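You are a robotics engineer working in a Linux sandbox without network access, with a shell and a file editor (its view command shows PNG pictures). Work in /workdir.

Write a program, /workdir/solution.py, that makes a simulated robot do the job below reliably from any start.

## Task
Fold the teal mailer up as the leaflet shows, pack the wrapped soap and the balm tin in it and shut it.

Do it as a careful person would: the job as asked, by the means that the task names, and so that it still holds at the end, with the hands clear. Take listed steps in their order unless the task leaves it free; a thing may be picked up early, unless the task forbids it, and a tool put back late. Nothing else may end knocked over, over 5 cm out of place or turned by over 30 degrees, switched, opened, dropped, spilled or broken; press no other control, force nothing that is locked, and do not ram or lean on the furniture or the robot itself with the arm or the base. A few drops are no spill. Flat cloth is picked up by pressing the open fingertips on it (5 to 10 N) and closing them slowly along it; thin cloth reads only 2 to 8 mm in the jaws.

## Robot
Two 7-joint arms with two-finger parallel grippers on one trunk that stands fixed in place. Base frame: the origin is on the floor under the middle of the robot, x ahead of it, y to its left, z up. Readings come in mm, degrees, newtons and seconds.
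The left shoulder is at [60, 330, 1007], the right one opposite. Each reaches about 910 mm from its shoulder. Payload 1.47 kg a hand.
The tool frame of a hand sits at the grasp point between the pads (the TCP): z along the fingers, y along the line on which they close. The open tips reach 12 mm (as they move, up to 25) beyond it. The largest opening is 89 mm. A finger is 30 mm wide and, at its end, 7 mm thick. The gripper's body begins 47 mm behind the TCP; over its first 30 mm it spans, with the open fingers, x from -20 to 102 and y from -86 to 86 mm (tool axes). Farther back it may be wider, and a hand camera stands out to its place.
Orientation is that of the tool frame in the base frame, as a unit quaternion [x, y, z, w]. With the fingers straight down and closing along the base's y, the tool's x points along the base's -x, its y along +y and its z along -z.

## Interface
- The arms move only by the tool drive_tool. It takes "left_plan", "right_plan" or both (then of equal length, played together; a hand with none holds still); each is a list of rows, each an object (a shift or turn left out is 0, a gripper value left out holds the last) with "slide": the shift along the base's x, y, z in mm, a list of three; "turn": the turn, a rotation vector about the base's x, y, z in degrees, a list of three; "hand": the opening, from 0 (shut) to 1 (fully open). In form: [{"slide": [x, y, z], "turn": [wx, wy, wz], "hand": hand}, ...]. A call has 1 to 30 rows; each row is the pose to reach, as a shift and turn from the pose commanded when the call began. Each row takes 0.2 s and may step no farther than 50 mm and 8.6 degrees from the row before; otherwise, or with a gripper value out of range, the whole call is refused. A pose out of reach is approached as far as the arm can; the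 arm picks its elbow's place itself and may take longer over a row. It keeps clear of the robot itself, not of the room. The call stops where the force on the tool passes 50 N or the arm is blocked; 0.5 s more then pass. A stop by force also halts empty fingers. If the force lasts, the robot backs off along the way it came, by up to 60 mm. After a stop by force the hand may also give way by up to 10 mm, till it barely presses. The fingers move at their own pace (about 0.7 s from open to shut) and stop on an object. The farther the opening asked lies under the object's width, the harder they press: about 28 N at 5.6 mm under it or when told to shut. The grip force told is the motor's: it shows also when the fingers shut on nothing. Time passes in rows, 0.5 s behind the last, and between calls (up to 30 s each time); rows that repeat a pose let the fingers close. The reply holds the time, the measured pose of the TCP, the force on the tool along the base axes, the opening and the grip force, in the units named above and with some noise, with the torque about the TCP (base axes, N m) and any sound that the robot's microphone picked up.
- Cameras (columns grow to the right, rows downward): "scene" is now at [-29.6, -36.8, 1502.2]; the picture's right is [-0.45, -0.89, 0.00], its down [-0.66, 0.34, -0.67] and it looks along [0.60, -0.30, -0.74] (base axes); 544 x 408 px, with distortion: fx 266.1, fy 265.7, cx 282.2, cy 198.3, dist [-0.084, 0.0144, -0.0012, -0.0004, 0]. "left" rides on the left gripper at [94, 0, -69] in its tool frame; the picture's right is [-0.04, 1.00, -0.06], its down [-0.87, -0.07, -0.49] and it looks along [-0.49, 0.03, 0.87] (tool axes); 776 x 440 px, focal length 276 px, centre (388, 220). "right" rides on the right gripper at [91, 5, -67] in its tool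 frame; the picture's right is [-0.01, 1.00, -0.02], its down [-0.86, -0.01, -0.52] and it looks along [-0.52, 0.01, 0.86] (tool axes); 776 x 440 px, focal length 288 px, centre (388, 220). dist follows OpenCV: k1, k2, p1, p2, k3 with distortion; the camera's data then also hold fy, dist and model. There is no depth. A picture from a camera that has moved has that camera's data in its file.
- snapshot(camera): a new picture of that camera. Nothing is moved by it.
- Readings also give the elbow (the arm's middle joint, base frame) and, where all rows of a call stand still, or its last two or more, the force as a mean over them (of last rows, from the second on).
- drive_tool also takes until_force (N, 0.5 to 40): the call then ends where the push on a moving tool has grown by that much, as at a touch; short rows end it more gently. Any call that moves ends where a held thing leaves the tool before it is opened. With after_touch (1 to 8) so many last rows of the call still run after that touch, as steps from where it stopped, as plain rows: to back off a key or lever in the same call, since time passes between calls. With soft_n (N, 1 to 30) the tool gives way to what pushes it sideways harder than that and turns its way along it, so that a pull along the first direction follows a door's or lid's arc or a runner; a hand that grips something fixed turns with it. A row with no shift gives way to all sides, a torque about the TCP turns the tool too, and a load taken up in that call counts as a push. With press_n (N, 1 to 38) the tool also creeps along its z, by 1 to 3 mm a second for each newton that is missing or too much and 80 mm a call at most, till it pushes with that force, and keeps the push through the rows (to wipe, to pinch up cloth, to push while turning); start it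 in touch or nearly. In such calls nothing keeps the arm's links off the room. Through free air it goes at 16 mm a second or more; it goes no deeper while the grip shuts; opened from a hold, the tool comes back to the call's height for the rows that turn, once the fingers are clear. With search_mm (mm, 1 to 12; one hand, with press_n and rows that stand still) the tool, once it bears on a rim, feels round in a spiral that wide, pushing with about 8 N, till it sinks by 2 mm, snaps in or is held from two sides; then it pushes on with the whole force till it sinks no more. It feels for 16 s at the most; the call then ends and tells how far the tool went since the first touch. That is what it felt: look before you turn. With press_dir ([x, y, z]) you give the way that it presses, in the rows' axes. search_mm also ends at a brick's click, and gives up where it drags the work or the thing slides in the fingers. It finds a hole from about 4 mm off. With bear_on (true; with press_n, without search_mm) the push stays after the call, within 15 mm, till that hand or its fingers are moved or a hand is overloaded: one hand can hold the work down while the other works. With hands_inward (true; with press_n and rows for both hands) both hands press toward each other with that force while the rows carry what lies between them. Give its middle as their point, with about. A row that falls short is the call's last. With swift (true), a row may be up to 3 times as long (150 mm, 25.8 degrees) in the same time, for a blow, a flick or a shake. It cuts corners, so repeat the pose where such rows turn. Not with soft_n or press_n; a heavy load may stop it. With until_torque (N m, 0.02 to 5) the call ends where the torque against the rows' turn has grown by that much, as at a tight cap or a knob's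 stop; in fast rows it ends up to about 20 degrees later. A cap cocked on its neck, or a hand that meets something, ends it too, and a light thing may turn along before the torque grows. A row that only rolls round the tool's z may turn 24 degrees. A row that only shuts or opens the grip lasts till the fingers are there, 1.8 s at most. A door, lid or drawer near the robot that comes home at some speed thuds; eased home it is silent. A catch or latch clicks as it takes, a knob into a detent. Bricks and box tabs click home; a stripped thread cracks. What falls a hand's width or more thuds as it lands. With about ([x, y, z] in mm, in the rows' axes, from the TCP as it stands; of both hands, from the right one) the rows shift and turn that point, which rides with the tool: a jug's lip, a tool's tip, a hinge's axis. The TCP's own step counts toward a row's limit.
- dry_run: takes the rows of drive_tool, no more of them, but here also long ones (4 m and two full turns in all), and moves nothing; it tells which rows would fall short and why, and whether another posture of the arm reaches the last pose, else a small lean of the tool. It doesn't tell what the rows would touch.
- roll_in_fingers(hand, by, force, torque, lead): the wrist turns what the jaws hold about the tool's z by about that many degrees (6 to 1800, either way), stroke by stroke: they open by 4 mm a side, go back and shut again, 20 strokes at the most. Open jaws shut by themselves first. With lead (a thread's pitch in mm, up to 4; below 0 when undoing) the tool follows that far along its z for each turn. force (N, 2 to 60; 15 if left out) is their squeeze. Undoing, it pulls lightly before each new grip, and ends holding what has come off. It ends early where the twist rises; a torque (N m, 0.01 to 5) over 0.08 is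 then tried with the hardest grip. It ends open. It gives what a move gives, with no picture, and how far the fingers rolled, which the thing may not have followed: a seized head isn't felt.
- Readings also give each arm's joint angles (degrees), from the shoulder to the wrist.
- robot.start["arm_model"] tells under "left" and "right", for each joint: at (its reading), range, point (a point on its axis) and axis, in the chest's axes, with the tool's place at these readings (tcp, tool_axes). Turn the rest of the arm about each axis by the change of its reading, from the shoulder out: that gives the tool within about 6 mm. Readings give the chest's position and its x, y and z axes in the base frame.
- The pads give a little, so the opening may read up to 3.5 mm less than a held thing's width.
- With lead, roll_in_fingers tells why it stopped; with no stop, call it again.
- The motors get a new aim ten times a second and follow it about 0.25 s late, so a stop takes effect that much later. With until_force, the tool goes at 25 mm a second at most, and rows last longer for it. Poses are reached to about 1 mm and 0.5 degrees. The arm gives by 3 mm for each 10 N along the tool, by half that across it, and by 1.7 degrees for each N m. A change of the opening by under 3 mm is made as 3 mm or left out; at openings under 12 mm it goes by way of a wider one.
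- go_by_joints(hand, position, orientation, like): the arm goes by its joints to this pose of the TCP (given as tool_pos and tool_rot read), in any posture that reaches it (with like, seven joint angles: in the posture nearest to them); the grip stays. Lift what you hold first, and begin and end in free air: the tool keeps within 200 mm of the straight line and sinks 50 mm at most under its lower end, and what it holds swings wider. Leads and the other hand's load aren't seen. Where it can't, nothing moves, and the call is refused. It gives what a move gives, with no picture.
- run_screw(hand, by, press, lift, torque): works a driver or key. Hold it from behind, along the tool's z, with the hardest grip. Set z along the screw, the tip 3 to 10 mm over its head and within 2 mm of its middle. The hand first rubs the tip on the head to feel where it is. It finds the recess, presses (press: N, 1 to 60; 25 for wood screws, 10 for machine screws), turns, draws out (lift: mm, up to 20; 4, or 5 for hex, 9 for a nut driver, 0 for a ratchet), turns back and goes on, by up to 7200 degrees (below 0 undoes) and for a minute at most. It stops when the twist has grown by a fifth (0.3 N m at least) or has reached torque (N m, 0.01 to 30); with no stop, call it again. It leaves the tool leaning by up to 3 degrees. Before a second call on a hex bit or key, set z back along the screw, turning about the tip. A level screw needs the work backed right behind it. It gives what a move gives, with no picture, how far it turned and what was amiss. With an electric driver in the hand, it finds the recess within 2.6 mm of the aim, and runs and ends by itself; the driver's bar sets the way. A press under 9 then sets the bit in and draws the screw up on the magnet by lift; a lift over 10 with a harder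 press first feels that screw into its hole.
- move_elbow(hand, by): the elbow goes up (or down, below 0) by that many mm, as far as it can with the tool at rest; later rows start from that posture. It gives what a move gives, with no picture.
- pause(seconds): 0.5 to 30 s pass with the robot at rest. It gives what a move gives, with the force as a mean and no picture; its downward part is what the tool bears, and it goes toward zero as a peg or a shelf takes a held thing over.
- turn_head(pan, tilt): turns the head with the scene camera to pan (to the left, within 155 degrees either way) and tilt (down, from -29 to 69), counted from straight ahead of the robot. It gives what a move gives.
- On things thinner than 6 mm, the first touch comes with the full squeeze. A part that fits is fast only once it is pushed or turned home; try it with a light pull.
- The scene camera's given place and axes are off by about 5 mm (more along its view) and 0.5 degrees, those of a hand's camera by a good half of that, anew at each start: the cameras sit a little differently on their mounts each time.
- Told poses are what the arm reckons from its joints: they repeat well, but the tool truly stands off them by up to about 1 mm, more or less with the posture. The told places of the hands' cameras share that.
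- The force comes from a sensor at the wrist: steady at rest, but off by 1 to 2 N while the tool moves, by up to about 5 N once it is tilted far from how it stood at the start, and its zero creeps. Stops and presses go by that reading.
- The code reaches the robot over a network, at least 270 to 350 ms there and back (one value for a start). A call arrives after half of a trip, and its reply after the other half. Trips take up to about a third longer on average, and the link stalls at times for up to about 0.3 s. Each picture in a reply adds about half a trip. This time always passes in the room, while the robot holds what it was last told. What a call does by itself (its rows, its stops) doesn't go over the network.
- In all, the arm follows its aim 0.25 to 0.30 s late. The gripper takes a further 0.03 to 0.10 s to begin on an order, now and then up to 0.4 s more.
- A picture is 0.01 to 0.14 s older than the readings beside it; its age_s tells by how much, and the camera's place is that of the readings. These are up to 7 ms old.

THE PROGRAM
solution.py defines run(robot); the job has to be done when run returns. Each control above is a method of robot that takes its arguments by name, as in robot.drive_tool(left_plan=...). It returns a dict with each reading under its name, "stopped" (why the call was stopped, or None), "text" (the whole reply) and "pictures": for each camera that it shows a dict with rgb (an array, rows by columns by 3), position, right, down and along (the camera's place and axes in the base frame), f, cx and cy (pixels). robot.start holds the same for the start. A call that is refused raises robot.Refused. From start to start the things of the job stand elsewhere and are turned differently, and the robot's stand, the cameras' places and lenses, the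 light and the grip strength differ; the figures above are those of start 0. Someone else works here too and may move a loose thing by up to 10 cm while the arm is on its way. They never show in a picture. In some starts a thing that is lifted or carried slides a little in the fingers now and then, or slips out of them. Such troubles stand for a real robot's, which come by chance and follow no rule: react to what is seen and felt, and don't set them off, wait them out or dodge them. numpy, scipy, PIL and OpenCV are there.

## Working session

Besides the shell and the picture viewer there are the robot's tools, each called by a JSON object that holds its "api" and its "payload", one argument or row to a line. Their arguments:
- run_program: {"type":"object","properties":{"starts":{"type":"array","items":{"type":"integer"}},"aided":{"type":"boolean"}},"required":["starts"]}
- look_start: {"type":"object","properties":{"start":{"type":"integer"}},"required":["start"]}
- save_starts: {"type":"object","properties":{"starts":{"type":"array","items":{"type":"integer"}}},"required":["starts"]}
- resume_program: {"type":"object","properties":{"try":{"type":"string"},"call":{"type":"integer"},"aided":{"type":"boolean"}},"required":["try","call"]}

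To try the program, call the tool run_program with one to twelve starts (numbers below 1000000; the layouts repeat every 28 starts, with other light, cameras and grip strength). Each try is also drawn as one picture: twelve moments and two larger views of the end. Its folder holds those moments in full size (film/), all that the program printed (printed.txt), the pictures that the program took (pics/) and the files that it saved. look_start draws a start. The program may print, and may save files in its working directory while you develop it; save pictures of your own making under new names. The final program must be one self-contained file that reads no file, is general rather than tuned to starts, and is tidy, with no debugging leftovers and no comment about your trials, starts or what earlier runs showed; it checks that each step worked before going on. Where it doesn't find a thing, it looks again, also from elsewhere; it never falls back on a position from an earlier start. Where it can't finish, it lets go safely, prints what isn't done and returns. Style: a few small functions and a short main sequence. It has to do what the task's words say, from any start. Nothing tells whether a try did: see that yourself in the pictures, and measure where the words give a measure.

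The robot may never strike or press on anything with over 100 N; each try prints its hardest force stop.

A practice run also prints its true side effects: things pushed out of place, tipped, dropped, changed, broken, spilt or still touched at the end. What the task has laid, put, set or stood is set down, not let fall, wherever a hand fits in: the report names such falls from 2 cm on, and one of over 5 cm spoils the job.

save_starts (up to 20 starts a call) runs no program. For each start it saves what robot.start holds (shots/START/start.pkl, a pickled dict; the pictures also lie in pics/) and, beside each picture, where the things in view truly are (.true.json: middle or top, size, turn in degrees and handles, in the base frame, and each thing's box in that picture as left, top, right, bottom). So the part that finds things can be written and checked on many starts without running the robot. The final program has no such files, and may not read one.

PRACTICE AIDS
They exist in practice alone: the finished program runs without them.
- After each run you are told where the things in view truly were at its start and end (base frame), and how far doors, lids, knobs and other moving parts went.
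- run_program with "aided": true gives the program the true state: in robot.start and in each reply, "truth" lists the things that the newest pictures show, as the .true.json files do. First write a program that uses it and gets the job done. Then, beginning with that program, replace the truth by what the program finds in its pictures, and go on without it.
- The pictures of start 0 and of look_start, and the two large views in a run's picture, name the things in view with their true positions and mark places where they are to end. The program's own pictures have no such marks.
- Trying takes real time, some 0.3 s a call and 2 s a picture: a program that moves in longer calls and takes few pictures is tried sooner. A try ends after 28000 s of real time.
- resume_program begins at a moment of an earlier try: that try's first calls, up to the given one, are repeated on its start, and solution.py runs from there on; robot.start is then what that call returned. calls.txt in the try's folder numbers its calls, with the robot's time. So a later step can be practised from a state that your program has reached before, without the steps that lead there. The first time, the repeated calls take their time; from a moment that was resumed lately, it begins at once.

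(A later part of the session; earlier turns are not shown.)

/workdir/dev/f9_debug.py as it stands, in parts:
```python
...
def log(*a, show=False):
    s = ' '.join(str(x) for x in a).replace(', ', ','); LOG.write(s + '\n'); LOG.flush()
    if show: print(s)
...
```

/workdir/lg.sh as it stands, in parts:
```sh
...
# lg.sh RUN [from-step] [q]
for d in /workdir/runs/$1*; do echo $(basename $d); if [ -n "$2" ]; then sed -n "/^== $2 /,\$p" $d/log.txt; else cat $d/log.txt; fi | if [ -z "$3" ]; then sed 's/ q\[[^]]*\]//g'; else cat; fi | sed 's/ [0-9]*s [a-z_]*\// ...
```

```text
truly, at the start (base frame, mm): teal mailer middle [549.0, -199.0, 743.0], turned -97.0 degrees; wrapped soap middle [693.0, -447.0, 751.0], turned 5.0 degrees; teal mailer inside top [553.0, -199.0, 745.0], turned -97.0 degrees; balm tin middle [452.0, -505.0, 751.0], turned 14.0 degrees; teal mailer right front ear middle [451.0, -303.0, 743.0], turned to -0.0 degrees (shut 90.0, open 0.0); teal mailer left front ear middle [478.0, -75.0, 743.0], turned to -0.0 degrees (shut 90.0, open 0.0); teal mailer left wall top middle [567.0, -44.0, 743.0], turned to 0.0 degrees (shut 90.0, open 0.0); teal mailer left inner wall middle [571.0, -12.0, 743.0], turned to 0.0 degrees (shut 90.0, open 0.0); teal mailer left outer wall middle [563.0, -77.0, 743.0], turned to -0.0 degrees (shut 90.0, open 0.0); teal mailer right inner wall middle [527.0, -386.0, 743.0], turned to 0.0 degrees (shut 90.0, open 0.0); teal mailer right wall top middle [531.0, -354.0, 743.0], turned to 0.0 degrees (shut 90.0, open 0.0); teal mailer front wall middle [464.0, -189.0, 743.0], turned to 0.0 degrees (shut 90.0, open 0.0); teal mailer right outer wall middle [535.0, -321.0, 743.0], turned to -0.0 degrees (shut 90.0, open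 0.0); scrap tin middle [573.0, 130.0, 755.0], turned -70.0 degrees; teal mailer left back ear middle [646.0, -95.0, 743.0], turned to 0.0 degrees (shut 90.0, open 0.0); knurled top nut middle [622.0, 296.0, 879.0], turned -95.0 degrees
truly, at the end (base frame, mm): teal mailer middle [538.0, -159.0, 743.0], turned -104.0 degrees; wrapped soap middle [693.0, -447.0, 751.0], turned 5.0 degrees; teal mailer inside top [542.0, -159.0, 745.0], turned -104.0 degrees; balm tin middle [452.0, -505.0, 751.0], turned 14.0 degrees; teal mailer left inner wall middle [577.0, 0.0, 807.0], turned to 1.2 degrees (shut 90.0, open 0.0); teal mailer left lid wing middle [639.0, -77.0, 856.0], turned to -0.0 degrees (shut 90.0, open 0.0); teal mailer left wall top middle [571.0, -23.0, 785.0], turned to 1.1 degrees (shut 90.0, open 0.0); teal mailer right inner wall middle [511.0, -267.0, 802.0], turned to 61.2 degrees (shut 90.0, open 0.0); teal mailer right lid wing middle [589.0, -278.0, 856.0], turned to 1.3 degrees (shut 90.0, open 0.0); teal mailer right wall top middle [504.0, -293.0, 785.0], turned to 51.6 degrees (shut 90.0, open 0.0); teal mailer left front ear middle [525.0, -58.0, 775.0], turned to 78.3 degrees (shut 90.0, open 0.0); teal mailer left outer wall middle [566.0, -46.0, 763.0], turned to 41.6 degrees (shut 90.0, open 0.0); teal mailer left back ear middle [598.0, -75.0, 776.0], turned to 76.9 degrees (shut 90.0, open 0.0); teal mailer right front ear middle [479.0, -243.0, 775.0], turned to 76.1 degrees (shut 90.0, open 0.0); teal mailer right outer wall middle [510.0, -271.0, 763.0], turned to 40.4 degrees (shut 90.0, open 0.0); teal mailer right back ear middle [551.0, -262.0, 776.0], turned to 74.0 degrees (shut 90.0, open 0.0)
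truly, parts that move: teal mailer right front ear turns from 90 (shut) to 0 (open) degrees: -0 at the start, -4.8 to 131.5 on the way, 76.1 at the end; teal mailer left front ear turns from 90 (shut) to 0 (open) degrees: -0 at the start, -4.8 to 135.3 on the way, 78.3 at the end; teal mailer left wall top turns from 90 (shut) to 0 (open) degrees: 0 at the start, -0.3 to 14.7 on the way, 1.1 at the end; teal mailer left inner wall turns from 90 (shut) to 0 (open) degrees: 0 at the start, 0 to 12.1 on the way, 1.2 at the end; teal mailer left outer wall turns from 90 (shut) to 0 (open) degrees: -0 at the start, -0.3 to 94.8 on the way, 41.6 at the end; teal mailer right inner wall turns from 90 (shut) to 0 (open) degrees: 0 at the start, 0 to 110.4 on the way, 61.2 at the end; teal mailer right wall top turns from 90 (shut) to 0 (open) degrees: 0 at the start, -0.3 to 94 on the way, 51.6 at the end; teal mailer front wall turns from 90 (shut) to 0 (open) degrees: 0 at the start, 0 to 137.1 on the way, 81.3 at the end
  !#23 slide_stroke/rise:653 stopped in row 3 (right hand): the held thing left the tool; the commanded pose is now the measured one
  !#37 slide_stroke/rise:653 stopped in row 3 (right hand): the held thing left the tool; the commanded pose is now the measured one
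  !#94 raise_back/swing:989 stopped in row 11 (right hand): the held thing left the tool; the commanded pose is now the measured one
CHECK FAILED 10 lock the right inner wall #256 bw=90 fw=91 lbe=88 lfe=88 low=52 l=-6 rbe=90 rfe=90 riw=105 row=90 rwt=70 D[-2,2,0] -0
  !#282 lock_side/roll_inner_wall:1157 stopped in row 7 (right hand): the held thing left the tool; the commanded pose is now the measured one
10 lock_side: the inner wall does not lie against the ears
  !#311 lock_side/roll_inner_wall:1157 stopped in row 8 (right hand): the held thing left the tool; the commanded pose is now the measured one
10 lock_side: the inner wall does not lie against the ears
END 10 #317 bw=79 fw=81 lbe=77 lfe=78 low=42 rbe=74 rfe=76 riw=61 row=40 rwt=52 D[-14,1,0] 1

start 4: the program ran to its end; ended at 588 s after 250 calls; force stops 0; side effects: none; picture: runs/081_start4/film.png
truly, at the start (base frame, mm): teal mailer middle [526.0, -72.0, 733.0], turned 9.0 degrees; wrapped soap middle [498.0, -321.0, 742.0], turned -169.0 degrees; teal mailer inside top [525.0, -68.0, 735.0], turned 9.0 degrees; balm tin middle [343.0, -248.0, 741.0], turned -134.0 degrees; teal mailer back wall middle [512.0, 13.0, 733.0], turned to -0.0 degrees (shut 90.0, open 0.0); teal mailer lid middle [499.0, 96.0, 733.0], turned to -0.0 degrees (shut 90.0, open 0.0); teal mailer left back ear middle [399.0, -7.0, 733.0], turned to 0.0 degrees (shut 90.0, open 0.0); teal mailer left lid wing middle [396.0, 81.0, 733.0], turned to 0.0 degrees (shut 90.0, open 0.0); teal mailer left outer wall middle [404.0, -91.0, 733.0], turned to -0.0 degrees (shut 90.0, open 0.0); teal mailer tuck flap middle [486.0, 176.0, 733.0], turned to -0.0 degrees (shut 90.0, open 0.0); teal mailer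 left front ear middle [426.0, -174.0, 733.0], turned to -0.0 degrees (shut 90.0, open 0.0); teal mailer right lid wing middle [601.0, 114.0, 733.0], turned to 0.0 degrees (shut 90.0, open 0.0); teal mailer left wall top middle [372.0, -97.0, 733.0], turned to 0.0 degrees (shut 90.0, open 0.0); teal mailer right back ear middle [626.0, 30.0, 733.0], turned to 0.0 degrees (shut 90.0, open 0.0); teal mailer left inner wall middle [340.0, -102.0, 733.0], turned to 0.0 degrees (shut 90.0, open 0.0); teal mailer right outer wall middle [647.0, -53.0, 733.0], turned to -0.0 degrees (shut 90.0, open 0.0)
truly, at the end (base frame, mm): teal mailer middle [420.0, -3.0, 733.0], turned -90.0 degrees; wrapped soap middle [498.0, -321.0, 742.0], turned -169.0 degrees; teal mailer inside top [424.0, -3.0, 735.0], turned -90.0 degrees; balm tin middle [343.0, -248.0, 741.0], turned -134.0 degrees; teal mailer right lid wing middle [509.0, -106.0, 844.0], turned to 1.4 degrees (shut 90.0, open 0.0); teal mailer left lid wing middle [508.0, 101.0, 844.0], turned to 0.0 degrees (shut 90.0, open 0.0); teal mailer left front ear middle [380.0, 92.0, 766.0], turned to 78.6 degrees (shut 90.0, open 0.0); teal mailer right front ear middle [357.0, -118.0, 761.0], turned to -0.9 degrees (shut 90.0, open 0.0); teal mailer left back ear middle [460.0, 93.0, 767.0], turned to 77.9 degrees (shut 90.0, open 0.0); teal mailer right back ear middle [462.0, -99.0, 767.0], turned to 75.9 degrees (shut 90.0, open 0.0); teal mailer right inner wall middle [421.0, -191.0, 734.0], turned to 0.1 degrees (shut 90.0, open 0.0); teal mailer left inner wall middle [419.0, 185.0, 734.0], turned to 0.6 degrees (shut 90.0, open 0.0); teal mailer right wall top middle [421.0, -159.0, 734.0], turned to -0.0 degrees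 (shut 90.0, open 0.0); teal mailer left wall top middle [419.0, 153.0, 734.0], turned to 0.6 degrees (shut 90.0, open 0.0); teal mailer left outer wall middle [419.0, 120.0, 734.0], turned to 0.0 degrees (shut 90.0, open 0.0); teal mailer right outer wall middle [420.0, -126.0, 734.0], turned to 0.5 degrees (shut 90.0, open 0.0)
truly, parts that move: teal mailer back wall turns from 90 (shut) to 0 (open) degrees: -0 at the start, -0 to 92.2 on the way, 73.3 at the end; teal mailer lid turns from 90 (shut) to 0 (open) degrees: -0 at the start, -0 to 13.7 on the way, 0.6 at the end; teal mailer left back ear turns from 90 (shut) to 0 (open) degrees: 0 at the start, -5.5 to 134.7 on the way, 77.9 at the end; teal mailer left lid wing turns from 90 (shut) to 0 (open) degrees: 0 at the start, 0 to 0 on the way, 0 at the end; teal mailer left outer wall turns from 90 (shut) to 0 (open) degrees: -0 at the start, -0.7 to 0.1 on the way, 0 at the end; teal mailer tuck flap turns from 90 (shut) to 0 (open) degrees: -0 at the start, -0 to -0 on the way, 0 at the end; teal mailer left front ear turns from 90 (shut) to 0 (open) degrees: -0 at the start, -8.4 to 135.3 on the way, 78.6 at the end; teal mailer right lid wing turns from 90 (shut) to 0 (open) degrees: 0 at the start, -1 to 13.9 on the way, 1.4 at the end
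  !#23 slide_stroke/rise:653 stopped in row 3 (left hand): the held thing left the tool; the commanded pose is now the measured one
  !#37 slide_stroke/rise:653 stopped in row 3 (right hand): the held thing left the tool; the commanded pose is now the measured one
  !#51 slide_stroke/rise:653 stopped in row 3 (right hand): the held thing left the tool; the commanded pose is now the measured one
  !#195 fold_ears/fold_ear:1077 the right forearm leant on something,up to 41 N | stopped in row 8 (right hand): the arm was blocked (forearm on something outside); the commanded pose is now the measur
7 fold_ears: stopped in row 8 (right hand): the arm was blocked (forearm on something outside); the commanded pose is now the measured one
  !#220 fold_ears/fold_ear:1077 the right forearm leant on something,up to 13 N | stopped in row 8 (right hand): the arm was blocked; the commanded pose is now the measured one
7 fold_ears: stopped in row 8 (right hand): the arm was blocked; the commanded pose is now the measured one
  !#221 park/travel:661 the right forearm leant on something,up to 15 N
  !#245 fold_ears/fold_ear:1077 the right forearm leant on something,up to 44 N | stopped in row 8 (right hand): the arm was blocked; the commanded pose is now the measured one
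7 fold_ears: stopped in row 8 (right hand): the arm was blocked; the commanded pose is now the measured one
END 7 #250 bw=73 fw=77 lbe=78 lfe=79 rbe=76 D[-1,0,0] -1

start 6: the program ran to its end; ended at 355 s after 151 calls; force stops 3, the hardest at 74 N; side effects: none; picture: runs/081_start6/film.png
truly, at the start (base frame, mm): teal mailer middle [417.0, -156.0, 736.0], turned -122.0 degrees; wrapped soap middle [411.0, -508.0, 744.0], turned -30.0 degrees; teal mailer inside top [421.0, -158.0, 738.0], turned -122.0 degrees; balm tin middle [586.0, -508.0, 744.0], turned 9.0 degrees; teal mailer right inner wall middle [319.0, -316.0, 736.0], turned to 0.0 degrees (shut 90.0, open 0.0); teal mailer right wall top middle [336.0, -288.0, 736.0], turned to 0.0 degrees (shut 90.0, open 0.0); teal mailer right back ear middle [429.0, -298.0, 736.0], turned to 0.0 degrees (shut 90.0, open 0.0); teal mailer right outer wall middle [353.0, -260.0, 736.0], turned to -0.0 degrees (shut 90.0, open 0.0); teal mailer left front ear middle [405.0, -13.0, 736.0], turned to -0.0 degrees (shut 90.0, open 0.0); teal mailer right lid wing middle [509.0, -334.0, 736.0], turned to 0.0 degrees (shut 90.0, open 0.0); teal mailer front wall middle [344.0, -111.0, 736.0], turned to 0.0 degrees (shut 90.0, open 0.0); teal mailer left outer wall middle [482.0, -51.0, 736.0], turned to -0.0 degrees (shut 90.0, open 0.0); teal mailer left wall top middle [499.0, -23.0, 736.0], turned to 0.0 degrees (shut 90.0, open 0.0); scrap tin middle [362.0, 104.0, 749.0], turned -105.0 degrees; teal mailer left inner wall middle [516.0, 5.0, 736.0], turned to 0.0 degrees (shut 90.0, open 0.0); teal mailer right front ear middle [285.0, -209.0, 736.0], turned to -0.0 degrees (shut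 90.0, open 0.0)
truly, at the end (base frame, mm): teal mailer middle [437.0, -134.0, 737.0], turned -111.0 degrees; wrapped soap middle [411.0, -508.0, 744.0], turned -30.0 degrees; teal mailer inside top [441.0, -136.0, 738.0], turned -111.0 degrees; balm tin middle [586.0, -508.0, 744.0], turned 9.0 degrees; teal mailer left lid wing middle [547.0, -66.0, 849.0], turned to 0.0 degrees (shut 90.0, open 0.0); teal mailer right lid wing middle [472.0, -259.0, 849.0], turned to 1.5 degrees (shut 90.0, open 0.0); teal mailer right front ear middle [339.0, -219.0, 764.0], turned to -0.8 degrees (shut 90.0, open 0.0); teal mailer left front ear middle [422.0, -5.0, 764.0], turned to -0.8 degrees (shut 90.0, open 0.0); teal mailer right inner wall middle [369.0, -310.0, 736.0], turned to 0.1 degrees (shut 90.0, open 0.0); teal mailer left inner wall middle [506.0, 41.0, 737.0], turned to 0.1 degrees (shut 90.0, open 0.0); teal mailer right wall top middle [381.0, -280.0, 737.0], turned to -0.1 degrees (shut 90.0, open 0.0); teal mailer left wall top middle [494.0, 11.0, 737.0], turned to -0.1 degrees (shut 90.0, open 0.0); teal mailer left back ear middle [537.0, -50.0, 764.0], turned to -0.9 degrees (shut 90.0, open 0.0); teal mailer right back ear middle [454.0, -264.0, 764.0], turned to -0.9 degrees (shut 90.0, open 0.0); teal mailer right outer wall middle [393.0, -249.0, 737.0], turned to 0.0 degrees (shut 90.0, open 0.0); teal mailer left outer wall middle [482.0, -20.0, 737.0], turned to 0.0 degrees (shut 90.0, open 0.0)
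truly, parts that move: teal mailer right inner wall turns from 90 (shut) to 0 (open) degrees: 0 at the start, 0 to 0.2 on the way, 0.1 at the end; teal mailer right wall top turns from 90 (shut) to 0 (open) degrees: 0 at the start, -0.3 to 0 on the way, -0.1 at the end; teal mailer right back ear turns from 90 (shut) to 0 (open) degrees: 0 at the start, -5.2 to 0 on the way, -0.9 at the end; teal mailer right outer wall turns from 90 (shut) to 0 (open) degrees: -0 at the start, -0 to 0.1 on the way, 0 at the end; teal mailer left front ear turns from 90 (shut) to 0 (open) degrees: -0 at the start, -6.2 to -0 on the way, -0.8 at the end; teal mailer right lid wing turns from 90 (shut) to 0 (open) degrees: 0 at the start, -2.2 to 14.5 on the way, 1.5 at the end; teal mailer front wall turns from 90 (shut) to 0 (open) degrees: 0 at the start, 0 to 137.8 on the way, 81.2 at the end; teal mailer left outer wall turns from 90 (shut) to 0 (open) degrees: -0 at the start, -0.4 to -0 on the way, 0 at the end
  !#23 slide_stroke/rise:653 stopped in row 3 (left hand): the held thing left the tool; the commanded pose is now the measured one
  !#37 slide_stroke/rise:653 stopped in row 3 (left hand): the held thing left the tool; the commanded pose is now the measured one
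  !#94 raise_back/swing:989 stopped in row 17 (right hand): the held thing left the tool; the commanded pose is now the measured one
  !#128 fold_ears/hold_down:878 stopped in row 3 (right hand): the force on the tool passed its limit at 72 N (the readings are from after the stop); the commanded pose is now the measured one
6 fold_ears: stopped in row 3 (right hand): the force on the tool passed its limit at 72 N (the readings are from after the stop); the commanded pose is now the measured one
  !#138 fold_ears/hold_down:878 stopped in row 3 (right hand): the force on the tool passed its limit at 74 N (the readings are from after the stop); the commanded pose is now the measured one
6 fold_ears: stopped in row 3 (right hand): the force on the tool passed its limit at 74 N (the readings are from after the stop); the commanded pose is now the measured one
  !#148 fold_ears/hold_down:878 stopped in row 3 (right hand): the force on the tool passed its limit at 60 N (the readings are from after the stop); the commanded pose is now the measured one
6 fold_ears: stopped in row 3 (right hand): the force on the tool passed its limit at 60 N (the readings are from after the stop); the commanded pose is now the measured one
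END 6 #151 bw=80 fw=81 l=11 D[-1,-3,0] 1

start 21: the program ran to its end; ended at 803 s after 318 calls; force stops 0; side effects: none; picture: runs/081_start21/film.png
truly, at the start (base frame, mm): teal mailer middle [562.0, 138.0, 735.0], turned -34.0 degrees; wrapped soap middle [809.0, -56.0, 743.0], turned 170.0 degrees; teal mailer inside top [564.0, 141.0, 737.0], turned -34.0 degrees; balm tin middle [606.0, -74.0, 742.0], turned -16.0 degrees; teal mailer left wall top middle [433.0, 225.0, 735.0], turned to 0.0 degrees (shut 90.0, open 0.0); teal mailer left inner wall middle [406.0, 244.0, 735.0], turned to 0.0 degrees (shut 90.0, open 0.0); teal mailer left outer wall middle [460.0, 207.0, 735.0], turned to -0.0 degrees (shut 90.0, open 0.0); teal mailer left front ear middle [420.0, 132.0, 735.0], turned to -0.0 degrees (shut 90.0, open 0.0); teal mailer left back ear middle [515.0, 273.0, 735.0], turned to 0.0 degrees (shut 90.0, open 0.0); teal mailer front wall middle [514.0, 67.0, 735.0], turned to 0.0 degrees (shut 90.0, open 0.0); teal mailer back wall middle [611.0, 209.0, 735.0], turned to -0.0 degrees (shut 90.0, open 0.0); teal mailer left lid wing middle [573.0, 338.0, 735.0], turned to 0.0 degrees (shut 90.0, open 0.0); teal mailer right front ear middle [610.0, 3.0, 735.0], turned to -0.0 degrees (shut 90.0, open 0.0); scrap tin middle [407.0, 440.0, 748.0], turned -82.0 degrees; teal mailer lid middle [658.0, 279.0, 735.0], turned to -0.0 degrees (shut 90.0, open 0.0); teal mailer right outer wall middle [664.0, 69.0, 735.0], turned to -0.0 degrees (shut 90.0, open 0.0)
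truly, at the end (base frame, mm): teal mailer middle [609.0, 115.0, 735.0], turned -79.0 degrees; wrapped soap middle [809.0, -56.0, 743.0], turned 170.0 degrees; teal mailer inside top [613.0, 116.0, 737.0], turned -79.0 degrees; balm tin middle [606.0, -74.0, 742.0], turned -16.0 degrees; teal mailer right inner wall middle [640.0, -45.0, 799.0], turned to 1.2 degrees (shut 90.0, open 0.0); teal mailer right lid wing middle [705.0, 29.0, 848.0], turned to -0.0 degrees (shut 90.0, open 0.0); teal mailer right wall top middle [635.0, -22.0, 777.0], turned to 1.1 degrees (shut 90.0, open 0.0); teal mailer left inner wall middle [588.0, 224.0, 793.0], turned to 61.8 degrees (shut 90.0, open 0.0); teal mailer left lid wing middle [665.0, 232.0, 848.0], turned to 3.8 degrees (shut 90.0, open 0.0); teal mailer left wall top middle [582.0, 250.0, 778.0], turned to 52.8 degrees (shut 90.0, open 0.0); teal mailer right front ear middle [591.0, 15.0, 767.0], turned to 78.8 degrees (shut 90.0, open 0.0); teal mailer left front ear middle [554.0, 202.0, 767.0], turned to 76.8 degrees (shut 90.0, open 0.0); teal mailer right outer wall middle [631.0, 2.0, 755.0], turned to 41.6 degrees (shut 90.0, open 0.0); teal mailer left outer wall middle [587.0, 229.0, 755.0], turned to 41.3 degrees (shut 90.0, open 0.0); teal mailer right back ear middle [664.0, 29.0, 767.0], turned to 77.9 degrees (shut 90.0, open 0.0); teal mailer left back ear middle [628.0, 218.0, 767.0], turned to 74.0 degrees (shut 90.0, open 0.0)
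truly, parts that move: teal mailer left wall top turns from 90 (shut) to 0 (open) degrees: 0 at the start, -0.3 to 97.8 on the way, 52.8 at the end; teal mailer left inner wall turns from 90 (shut) to 0 (open) degrees: 0 at the start, 0 to 110.2 on the way, 61.8 at the end; teal mailer left outer wall turns from 90 (shut) to 0 (open) degrees: -0 at the start, -0 to 93.7 on the way, 41.3 at the end; teal mailer left front ear turns from 90 (shut) to 0 (open) degrees: -0 at the start, -5.6 to 132.5 on the way, 76.8 at the end; teal mailer left back ear turns from 90 (shut) to 0 (open) degrees: 0 at the start, -4.8 to 124.1 on the way, 74 at the end; teal mailer front wall turns from 90 (shut) to 0 (open) degrees: 0 at the start, 0 to 137.5 on the way, 81.6 at the end; teal mailer back wall turns from 90 (shut) to 0 (open) degrees: -0 at the start, -0 to 92.2 on the way, 79.4 at the end; teal mailer left lid wing turns from 90 (shut) to 0 (open) degrees: 0 at the start, -1.3 to 15.1 on the way, 3.8 at the end
  !#23 slide_stroke/rise:653 stopped in row 3 (left hand): the held thing left the tool; the commanded pose is now the measured one
  !#243 lock_side/roll_inner_wall:1153 stopped in row 6 (left hand): the held thing left the tool; the commanded pose is now the measured one
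CHECK FAILED 10 lock the left inner wall #257 bw=90 fw=91 lbe=87 lfe=88 liw=62 llw=4 low=52 lwt=53 l=-4 rbe=87 rfe=88 row=48 D[-1,2,-1] 0
  !#283 lock_side/roll_inner_wall:1157 stopped in row 1 (left hand): the held thing left the tool; the commanded pose is now the measured one
10 lock_side: the inner wall does not lie against the ears
  !#312 lock_side/roll_inner_wall:1157 stopped in row 7 (left hand): the held thing left the tool; the commanded pose is now the measured one
10 lock_side: the inner wall does not lie against the ears
END 10 #318 bw=79 fw=82 lbe=74 lfe=77 liw=62 llw=4 low=41 lwt=53 rbe=78 rfe=79 row=42 D[8,3,-1] -1

start 25: the program crashed; ended at 415 s after 173 calls; force stops 1, the hardest at 57 N; side effects: none; picture: runs/081_start25/film.png
truly, at the start (base frame, mm): teal mailer middle [426.0, -178.0, 734.0], turned -9.0 degrees; wrapped soap middle [329.0, -422.0, 742.0], turned -90.0 degrees; teal mailer inside top [427.0, -174.0, 736.0], turned -9.0 degrees; balm tin middle [429.0, -355.0, 742.0], turned 171.0 degrees; teal mailer back wall middle [441.0, -93.0, 734.0], turned to -0.0 degrees (shut 90.0, open 0.0); teal mailer lid middle [454.0, -9.0, 734.0], turned to -0.0 degrees (shut 90.0, open 0.0); teal mailer right back ear middle [554.0, -113.0, 734.0], turned to 0.0 degrees (shut 90.0, open 0.0); teal mailer right lid wing middle [557.0, -26.0, 734.0], turned to 0.0 degrees (shut 90.0, open 0.0); teal mailer left back ear middle [327.0, -75.0, 734.0], turned to 0.0 degrees (shut 90.0, open 0.0); teal mailer left lid wing middle [352.0, 8.0, 734.0], turned to 0.0 degrees (shut 90.0, open 0.0); teal mailer right outer wall middle [548.0, -198.0, 734.0], turned to -0.0 degrees (shut 90.0, open 0.0); teal mailer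 tuck flap middle [468.0, 70.0, 734.0], turned to -0.0 degrees (shut 90.0, open 0.0); teal mailer left outer wall middle [305.0, -157.0, 734.0], turned to -0.0 degrees (shut 90.0, open 0.0); teal mailer right wall top middle [580.0, -203.0, 734.0], turned to 0.0 degrees (shut 90.0, open 0.0); teal mailer front wall middle [412.0, -262.0, 734.0], turned to 0.0 degrees (shut 90.0, open 0.0); teal mailer left wall top middle [273.0, -152.0, 734.0], turned to -0.0 degrees (shut 90.0, open 0.0)
truly, at the end (base frame, mm): teal mailer middle [409.0, -122.0, 735.0], turned -109.0 degrees; wrapped soap middle [329.0, -422.0, 742.0], turned -90.0 degrees; teal mailer inside top [412.0, -124.0, 736.0], turned -109.0 degrees; balm tin middle [429.0, -362.0, 742.0], turned 173.0 degrees; teal mailer right inner wall middle [348.0, -301.0, 734.0], turned to 0.1 degrees (shut 90.0, open 0.0); teal mailer right lid wing middle [450.0, -246.0, 847.0], turned to 1.5 degrees (shut 90.0, open 0.0); teal mailer right wall top middle [359.0, -270.0, 735.0], turned to -0.1 degrees (shut 90.0, open 0.0); teal mailer right front ear middle [314.0, -211.0, 762.0], turned to -0.9 degrees (shut 90.0, open 0.0); teal mailer right back ear middle [431.0, -251.0, 762.0], turned to -1.0 degrees (shut 90.0, open 0.0); teal mailer right outer wall middle [369.0, -239.0, 735.0], turned to 0.0 degrees (shut 90.0, open 0.0); teal mailer left lid wing middle [516.0, -49.0, 847.0], turned to 0.0 degrees (shut 90.0, open 0.0); teal mailer left front ear middle [387.0, 6.0, 762.0], turned to -0.9 degrees (shut 90.0, open 0.0); teal mailer left inner wall middle [469.0, 56.0, 735.0], turned to 0.1 degrees (shut 90.0, open 0.0); teal mailer left wall top middle [459.0, 25.0, 735.0], turned to -0.1 degrees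 (shut 90.0, open 0.0); teal mailer left back ear middle [505.0, -34.0, 762.0], turned to -1.0 degrees (shut 90.0, open 0.0); teal mailer left outer wall middle [448.0, -6.0, 735.0], turned to 0.0 degrees (shut 90.0, open 0.0)
truly, parts that move: teal mailer back wall turns from 90 (shut) to 0 (open) degrees: -0 at the start, -0 to 82.6 on the way, 79.4 at the end; teal mailer lid turns from 90 (shut) to 0 (open) degrees: -0 at the start, -0 to 13.9 on the way, 10.3 at the end; teal mailer right back ear turns from 90 (shut) to 0 (open) degrees: 0 at the start, -4.6 to 0 on the way, -1 at the end; teal mailer right lid wing turns from 90 (shut) to 0 (open) degrees: 0 at the start, -1.4 to 14 on the way, 1.5 at the end; teal mailer left back ear turns from 90 (shut) to 0 (open) degrees: 0 at the start, -4.6 to 0 on the way, -1 at the end; teal mailer left lid wing turns from 90 (shut) to 0 (open) degrees: 0 at the start, 0 to 0 on the way, 0 at the end; teal mailer right outer wall turns from 90 (shut) to 0 (open) degrees: -0 at the start, -0 to -0 on the way, 0 at the end; teal mailer tuck flap turns from 90 (shut) to 0 (open) degrees: -0 at the start, -0 to -0 on the way, 0 at the end
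^^^^
  File "solution.py", line 1588, in checked
    ok = step(*a)
  File "solution.py", line 1098, in fold_ears
    hold_down(holder, 185, 0, 240, (12, -4))
    ~~~~~~~~~^^^^^^^^^^^^^^^^^^^^^^^^^^^^^^^
  File "solution.py", line 878, in hold_down
    hand.stay(10, press_n=32, press_dir=DOWN, bear_on=True, soft_n=2)
    ~~~~~~~~~^^^^^^^^^^^^^^^^^^^^^^^^^^^^^^^^^^^^^^^^^^^^^^^^^^^^^^^^
  File "solution.py", line 642, in stay
    self.go(*[self.pose] * rows, **options)
    ~~~~~~~^^^^^^^^^^^^^^^^^^^^^^^^^^^^^^^^
  File "solution.py", line 639, in go
    return self.cell.drive({self: poses}, **options)
           ~~~~~~~~~~~~~~~^^^^^^^^^^^^^^^^^^^^^^^^^^
  File "solution.py", line 744, in drive
    raise Failed(stopped)
<run_path>.Failed: stopped in row 3 (right hand): the force on the tool passed its limit at 57 N (the readings are from after the stop); the commanded pose is now the measured one

During handling of the above exception, another exception occurred:

Traceback (most recent call last):
  File "solution.py", line 1595, in run
    else: ok = attempt(cell, checked, *arguments)
               ~~~~~~~^^^^^^^^^^^^^^^^^^^^^^^^^^^
  File "solution.py", line 1475, in attempt
    clear_hands(cell)
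    ~~~~~~~~~~~^^^^^^
  File "solution.py", line 1463, in clear_hands
    let_go(hand)
    ~~~~~~^^^^^^
  File "solution.py", line 964, in let_go
    hand.park()
    ~~~~~~~~~^^
  File "solution.py", line 679, in park
    self.travel(np.r_[pose[:3], self.pose[3], 0, 0, self.pose[6] if self.holding else 0], 110 - self.cell.lift)
    ~~~~~~~~~~~^^^^^^^^^^^^^^^^^^^^^^^^^^^^^^^^^^^^^^^^^^^^^^^^^^^^^^^^^^^^^^^^^^^^^^^^^^^^^^^^^^^^^^^^^^^^^^^^
  File "solution.py", line 659, in travel
    self.rise(height)
    ~~~~~~~~~^^^^^^^^
  File "solution.py", line 653, in rise
    self.go(raised(self.pose, max(0, self.cell.mailer['z'] + height - self.pose[2])))
    ~~~~~~~^^^^^^^^^^^^^^^^^^^^^^^^^^^^^^^^^^^^^^^^^^^^^^^^^^^^^^^^^^^^^^^^^^^^^^^^^^
  File "solution.py", line 639, in go
    return self.cell.drive({self: poses}, **options)
           ~~~~~~~~~~~~~~~^^^^^^^^^^^^^^^^^^^^^^^^^^
  File "solution.py", line 744, in drive
    raise Failed(stopped)
<run_path>.Failed: stopped in row 4 (right hand): the arm was blocked; the commanded pose is now the measured one

start 26: the program ran to its end; ended at 908 s after 360 calls; force stops 0; side effects: none; picture: runs/081_start26/film.png
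truly, at the start (base frame, mm): teal mailer middle [423.0, -229.0, 751.0], turned -1.0 degrees; wrapped soap middle [461.0, -442.0, 758.0], turned -62.0 degrees; teal mailer inside top [423.0, -225.0, 752.0], turned -1.0 degrees; balm tin middle [312.0, -469.0, 759.0], turned 21.0 degrees; teal mailer tuck flap middle [429.0, 22.0, 751.0], turned to -0.0 degrees (shut 90.0, open 0.0); teal mailer lid middle [427.0, -59.0, 751.0], turned to -0.0 degrees (shut 90.0, open 0.0); teal mailer left front ear middle [307.0, -311.0, 751.0], turned to -0.0 degrees (shut 90.0, open 0.0); teal mailer right lid wing middle [531.0, -60.0, 751.0], turned to 0.0 degrees (shut 90.0, open 0.0); teal mailer back wall middle [425.0, -143.0, 751.0], turned to -0.0 degrees (shut 90.0, open 0.0); teal mailer left lid wing middle [324.0, -55.0, 751.0], turned to 0.0 degrees (shut 90.0, open 0.0); teal mailer front wall middle [421.0, -315.0, 751.0], turned to 0.0 degrees (shut 90.0, open 0.0); teal mailer right back ear middle [540.0, -147.0, 751.0], turned to 0.0 degrees (shut 90.0, open 0.0); teal mailer left outer wall middle [300.0, -226.0, 751.0], turned to -0.0 degrees (shut 90.0, open 0.0); teal mailer left wall top middle [267.0, -225.0, 751.0], turned to -0.0 degrees (shut 90.0, open 0.0); teal mailer left inner wall middle [235.0, -225.0, 751.0], turned to -0.0 degrees (shut 90.0, open 0.0); scrap tin middle [410.0, 184.0, 763.0], turned -101.0 degrees
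truly, at the end (base frame, mm): teal mailer middle [479.0, -84.0, 751.0], turned -99.0 degrees; wrapped soap middle [461.0, -442.0, 758.0], turned -62.0 degrees; teal mailer inside top [483.0, -84.0, 752.0], turned -99.0 degrees; balm tin middle [312.0, -469.0, 759.0], turned 21.0 degrees; teal mailer left inner wall middle [505.0, 76.0, 816.0], turned to 1.2 degrees (shut 90.0, open 0.0); teal mailer left lid wing middle [573.0, 6.0, 864.0], turned to 0.0 degrees (shut 90.0, open 0.0); teal mailer left wall top middle [502.0, 55.0, 792.0], turned to 5.6 degrees (shut 90.0, open 0.0); teal mailer right lid wing middle [539.0, -198.0, 864.0], turned to 1.3 degrees (shut 90.0, open 0.0); teal mailer right inner wall middle [461.0, -193.0, 808.0], turned to 61.3 degrees (shut 90.0, open 0.0); teal mailer right wall top middle [457.0, -220.0, 793.0], turned to 54.1 degrees (shut 90.0, open 0.0); teal mailer left front ear middle [459.0, 16.0, 782.0], turned to 77.9 degrees (shut 90.0, open 0.0); teal mailer left outer wall middle [498.0, 31.0, 770.0], turned to 41.4 degrees (shut 90.0, open 0.0); teal mailer right front ear middle [428.0, -172.0, 782.0], turned to 77.5 degrees (shut 90.0, open 0.0); teal mailer left back ear middle [531.0, 4.0, 783.0], turned to 79.2 degrees (shut 90.0, open 0.0); teal mailer right outer wall middle [460.0, -198.0, 770.0], turned to 40.7 degrees (shut 90.0, open 0.0); teal mailer right back ear middle [501.0, -185.0, 783.0], turned to 74.1 degrees (shut 90.0, open 0.0)
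truly, parts that move: teal mailer tuck flap turns from 90 (shut) to 0 (open) degrees: -0 at the start, -0 to -0 on the way, 0 at the end; teal mailer lid turns from 90 (shut) to 0 (open) degrees: -0 at the start, -6.7 to 13.8 on the way, -0.8 at the end; teal mailer left front ear turns from 90 (shut) to 0 (open) degrees: -0 at the start, -6.7 to 134.4 on the way, 77.9 at the end; teal mailer right lid wing turns from 90 (shut) to 0 (open) degrees: 0 at the start, -1.6 to 14.4 on the way, 1.3 at the end; teal mailer back wall turns from 90 (shut) to 0 (open) degrees: -0 at the start, -0 to 92.4 on the way, 79.8 at the end; teal mailer left lid wing turns from 90 (shut) to 0 (open) degrees: 0 at the start, 0 to 0 on the way, 0 at the end; teal mailer front wall turns from 90 (shut) to 0 (open) degrees: 0 at the start, 0 to 138 on the way, 81.9 at the end; teal mailer right back ear turns from 90 (shut) to 0 (open) degrees: 0 at the start, -5.3 to 126.3 on the way, 74.1 at the end
  !#23 slide_stroke/rise:653 stopped in row 3 (right hand): the held thing left the tool; the commanded pose is now the measured one
  !#37 slide_stroke/rise:653 stopped in row 3 (left hand): the held thing left the tool; the commanded pose is now the measured one
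  !#136 raise_back/swing:989 stopped in row 6 (right hand): the held thing left the tool; the commanded pose is now the measured one
  !#286 lock_side/roll_inner_wall:1153 stopped in row 6 (right hand): the held thing left the tool; the commanded pose is now the measured one
CHECK FAILED 10 lock the right inner wall #300 bw=90 fw=92 lbe=89 lfe=88 low=50 lwt=6 l=-6 rbe=88 rfe=88 riw=61 row=52 rwt=52 D[2,3,0] 0
10 lock_side: the inner wall does not lie against the ears
  !#354 lock_side/roll_inner_wall:1157 stopped in row 7 (right hand): the held thing left the tool; the commanded pose is now the measured one
10 lock_side: the inner wall does not lie against the ears
END 10 #360 bw=80 fw=82 lbe=79 lfe=78 low=41 lwt=6 rbe=74 rfe=78 riw=61 row=41 rwt=54 D[-11,1,0] 0
```

```bash
cd /workdir && cat > ln.sh <<'E'
#!/bin/bash
# ln.sh RUN FROM TO [q]
python3 - "$@" <<'P'
import sys,re,glob
r,a,b=sys.argv[1:4]; n=0
for l in open(glob.glob(f'/workdir/runs/{r}/log.txt')[0]):
    m=re.match(r'#(\d+)',l)
    if m: n=int(m.group(1))
    if int(a)<=n<=int(b):
        l=re.sub(r' \d+s [a-z_]*/',' ',l.rstrip())
        if len(sys.argv)<5:
            l=re.sub(r' q\[[^]]*\]','',l)
            if re.match(r'#\d+ (travel|rise|swing:6)',l): continue
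        print(l[:170])
P
E
chmod +x ln.sh; ./ln.sh 081_start6 123 129 q; ./ln.sh 081_start25 166 173 q; ./ln.sh 081_start15 207 230 q;  ./ln.sh 081_start4 189 196 q; ./ln.sh 081_start13 208 222
```

```text
#123 travel:661 l[175.2,-29.4,172.0] F[-0.1,0.5,-1.2] o0 q[32,9,3,112,-1,59,-136]  D[0,-4,0] 1
#124 travel:661 r[174.7,-29.3,172.9] F[-0.1,-0.1,0.0] o0 q[3,-35,6,154,3,61,43]  D[0,-4,0] 1
#125 swing:668 r[174.7,-29.7,172.2] F[-0.1,-0.2,-0.1] o0 q[11,-35,-3,154,-2,61,-118]  D[0,-4,0] 1
#126 travel:661 r[185.5,-0.5,18.1] F[0.1,0.1,0.2] o0 q[28,-10,-28,168,20,13,-147]  D[0,-4,0] 1
#127 touch:650 r[185.4,0.4,4.2] F[0.6,0.6,1.3] o0 q[37,-6,-33,167,33,11,-157]  D[0,-4,-1] 1
#128 hold_down:878 r[184.9,1.3,3.6] F[0.4,-0.9,4.1] o0 q[39,-6,-34,167,36,9,-158]  D[-1,-4,0] 1
  !#128 fold_ears/hold_down:878 stopped in row 3 (right hand): the force on the tool passed its limit at 72 N (the readings are from after the stop); the commanded pose i
#129 travel:661 l[175.2,-29.4,172.0] F[0.3,0.4,-0.8] o0 q[32,9,3,112,-1,59,-136] H[0,0,0]  D[-1,-4,0] 1
#166 travel:661 l[174.5,-29.4,172.0] F[-0.5,-0.6,-0.1] o0 q[32,3,4,120,0,57,-133]  D[-2,-3,0] 1
#167 travel:661 r[175.1,-29.5,172.2] F[0.0,-0.6,-0.4] o0 q[12,-40,-1,157,-1,63,-119]  D[-2,-3,0] 1
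#168 swing:668 r[175.0,-29.6,172.2] F[-0.1,-0.6,-0.3] o0 q[14,-40,-3,158,-3,63,-117]  D[-2,-3,0] 1
#169 travel:661 r[185.4,-0.5,17.4] F[0.0,-0.7,-0.3] o0 q[31,-14,-31,173,13,12,-143]  D[-2,-3,0] 1
#170 touch:650 r[185.1,-0.6,4.1] F[0.0,-1.5,1.9] o0 q[42,-10,-40,172,22,8,-150]  D[-2,-3,1] 1
#171 hold_down:878 r[183.8,2.5,3.7] F[0.1,-1.9,3.0] o0 q[44,-10,-41,172,24,7,-151]  D[-3,0,1] 1
  !#171 fold_ears/hold_down:878 stopped in row 3 (right hand): the force on the tool passed its limit at 57 N (the readings are from after the stop); the commanded pose i
#172 travel:661 l[174.4,-30.8,171.9] F[-0.9,-0.5,-0.2] o0 q[32,2,4,121,0,57,-133] H[0,-1,0]  D[-3,0,1] 1
#173 rise:653 r[184.8,1.7,94.9] F[-0.1,-1.0,-0.4] o0 q[15,-35,-18,171,0,34,-131]  D[-3,0,1] 1
  !#173 travel/rise:653 the right forearm leant on something,up to 13 N | stopped in row 4 (right hand): the arm was blocked; the commanded pose is now the measured one
#207 travel:661 r[175.0,-29.4,171.8] F[0.4,-0.4,-0.9] o0 q[-6,-30,3,149,2,60,23]  D[-1,-3,0] 1
#208 swing:668 r[174.5,-30.3,172.3] F[0.6,0.0,-0.5] o0 q[0,-30,-2,149,-1,60,-138]  D[-1,-3,0] 1
#209 travel:661 r[186.1,0.1,18.0] F[0.0,-0.3,-0.6] o0 q[12,-4,-21,159,28,23,-172]  D[-1,-3,0] 1
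#210 touch:650 r[184.4,0.4,4.6] F[0.2,-0.2,-0.8] o0 q[18,-1,-25,158,33,20,-176]  D[-1,-3,0] 1
#211 hold_down:878 r[185.2,0.6,4.1] F[-0.7,0.1,0.4] o0 q[18,-1,-25,158,34,20,-176]  D[-1,-3,0] 1
  !#211 fold_ears/hold_down:878 right hand out of reach,approached as far as the arm can: row 1 (row 1: joint 7 at its end (1 is at the shoulder); short by 0.0 mm and 0.0
#212 hold_down:879 r[185.3,0.5,4.0] F[-0.3,0.7,0.6] o0 q[18,-1,-25,158,34,20,-176]  D[0,-3,0] 1
  !#212 fold_ears/hold_down:879 right hand out of reach,approached as far as the arm can: row 1 (row 1: joint 7 at its end (1 is at the shoulder); short by 0.0 mm and 0.0
#213 travel:661 l[175.3,-29.9,171.7] F[0.0,0.1,-0.2] o0 q[35,10,6,110,-1,60,-121] H[0,0,0]  D[-1,-3,0] 1
#214 swing:668 l[175.1,-30.4,171.7] F[0.2,0.3,-0.1] o0 q[42,10,-2,110,0,60,117] H[0,0,0]  D[-1,-3,0] 1
  look214 [438.4,-178.0,742.2,-102.2]  c0.03 |  D[0,-1,0] 0
#217 fold_ear:1072 l[135.5,88.2,30.4] F[-0.2,0.6,0.1] o0 q[13,36,32,114,73,-3,53] H[0,0,-1]  D[0,-1,0] 0
#218 fold_ear:1074 l[105.3,26.0,29.6] F[0.0,0.3,0.4] o0 q[-6,48,63,121,70,-27,48] H[0,0,-1] lbe=2 l=0 D[22,-32,0] 14
#219 fold_ear:1075 l[75.9,29.3,30.2] F[-0.3,0.9,0.2] o0 q[1,49,60,116,73,-27,47] H[0,0,0]  D[48,-33,0] 14
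#220 fold_ear:1076 H[0,0,0]  D[48,-33,0] 14
#221 fold_ear:1077 l[175.5,9.7,75.4] F[-0.4,0.8,0.1] o0 q[-20,28,66,133,77,-11,48] H[0,0,-1]  D[48,-34,0] 14
#222 fold_ear:1072 l[136.8,-87.5,29.9] F[0.4,-0.1,0.2] o0 q[19,15,25,134,16,25,107] H[0,0,0]  D[48,-34,0] 15
#223 fold_ear:1074 l[104.6,-26.1,29.7] F[0.1,0.0,0.0] o0 q[24,26,20,119,9,30,112] H[0,0,-1]  D[48,-34,0] 15
#224 fold_ear:1075 l[74.7,-29.7,29.9] F[0.3,0.6,0.4] o0 q[27,27,20,116,8,30,115] H[0,0,0]  D[71,-34,0] 14
#225 fold_ear:1076 H[0,0,0]  D[71,-34,0] 14
#226 fold_ear:1077 l[174.6,-10.4,75.1] F[-0.1,0.5,0.6] o0 q[16,17,20,121,14,38,102] H[0,-1,0]  D[71,-34,0] 14
  look226 [391.2,-238.2,742.2,-88.5] lbe:80/1 c0.12 |  D[2,-1,0] 1
#229 rise:653 l[230.9,79.9,109.9] F[-0.1,0.3,0.2] o0 q[15,13,20,119,14,43,103] H[0,0,0]  D[2,-1,0] 1
#230 travel:661 l[175.4,-29.9,172.1] F[0.2,-0.3,0.0] o0 q[29,7,24,114,-3,60,133] H[0,-1,-1]  D[2,-1,0] 1
CHECK FAILED 6 turn in the left ears #230 bw=80 fw=81 D[2,-1,0] 1
#191 fold_ear:1072 r[137.0,86.5,30.4] F[-1.0,-0.2,0.3] o0 q[39,6,-15,141,100,16,34] H[0,0,0]  D[-3,0,-2] -0 t1
#192 fold_ear:1074 r[104.6,26.1,29.5] F[-0.1,0.3,0.6] o0 q[43,0,-10,147,117,10,24] H[1,-1,-1] lbe=91 lfe=92 rbe=88 D[-4,-2,-1] -1 t1
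#193 fold_ear:1075 r[74.8,29.2,29.7] F[-0.2,-0.5,0.2] o0 q[45,3,-8,143,122,8,22] H[1,0,0] rbe=128 D[-3,1,-1] 1
#194 fold_ear:1076 H[1,1,0]  D[-3,1,-1] 1 t1
#195 fold_ear:1077 r[170.4,6.7,66.4] F[-1.0,-0.1,0.1] o0 q[39,-18,-14,160,82,10,50] H[0,0,0] rbe=74 D[-2,0,-2] -0 t1
  !#195 fold_ears/fold_ear:1077 the right forearm leant on something,up to 41 N | stopped in row 8 (right hand): the arm was blocked (forearm on something outside); the c
#196 travel:661 r[174.6,-29.9,120.1] F[0.0,-0.3,-0.2] o0 q[5,-18,19,141,7,57,123] H[0,0,0]  D[-3,0,-2] -0 t1
#212 hold_ears:888 l[89.1,1.7,20.5] F[-0.5,0.2,2.1] o3 lbe=88 lfe=88 D[2,-1,1] 1
#213 lift_box:932 l[90.1,1.3,72.7] F[0.9,0.3,-0.9] o3  D[1,-1,52] 1
#214 square_up:947 r[171.4,24.2,119.6] F[0.5,0.3,0.1] o0 l[90.8,34.2,20.3] F[0.4,0.2,-0.3] o0 lbe=77 lfe=79 D[6,28,-51] 4
  !#214 hold_aloft/square_up:947 stopped in row 10 (left hand): the held thing left the tool; the commanded pose is now the measured one
#216 lift_box:932 l[90.9,34.0,-31.9] F[0.6,-0.2,-0.4] o0 bw=80 fw=74 lbe=70 lfe=70 D[6,36,-51] 2
#217 grip:645 l[90.7,34.3,19.7] F[0.2,0.1,0.0] o22 lbe=62 lfe=62 D[4,37,1] 2
```

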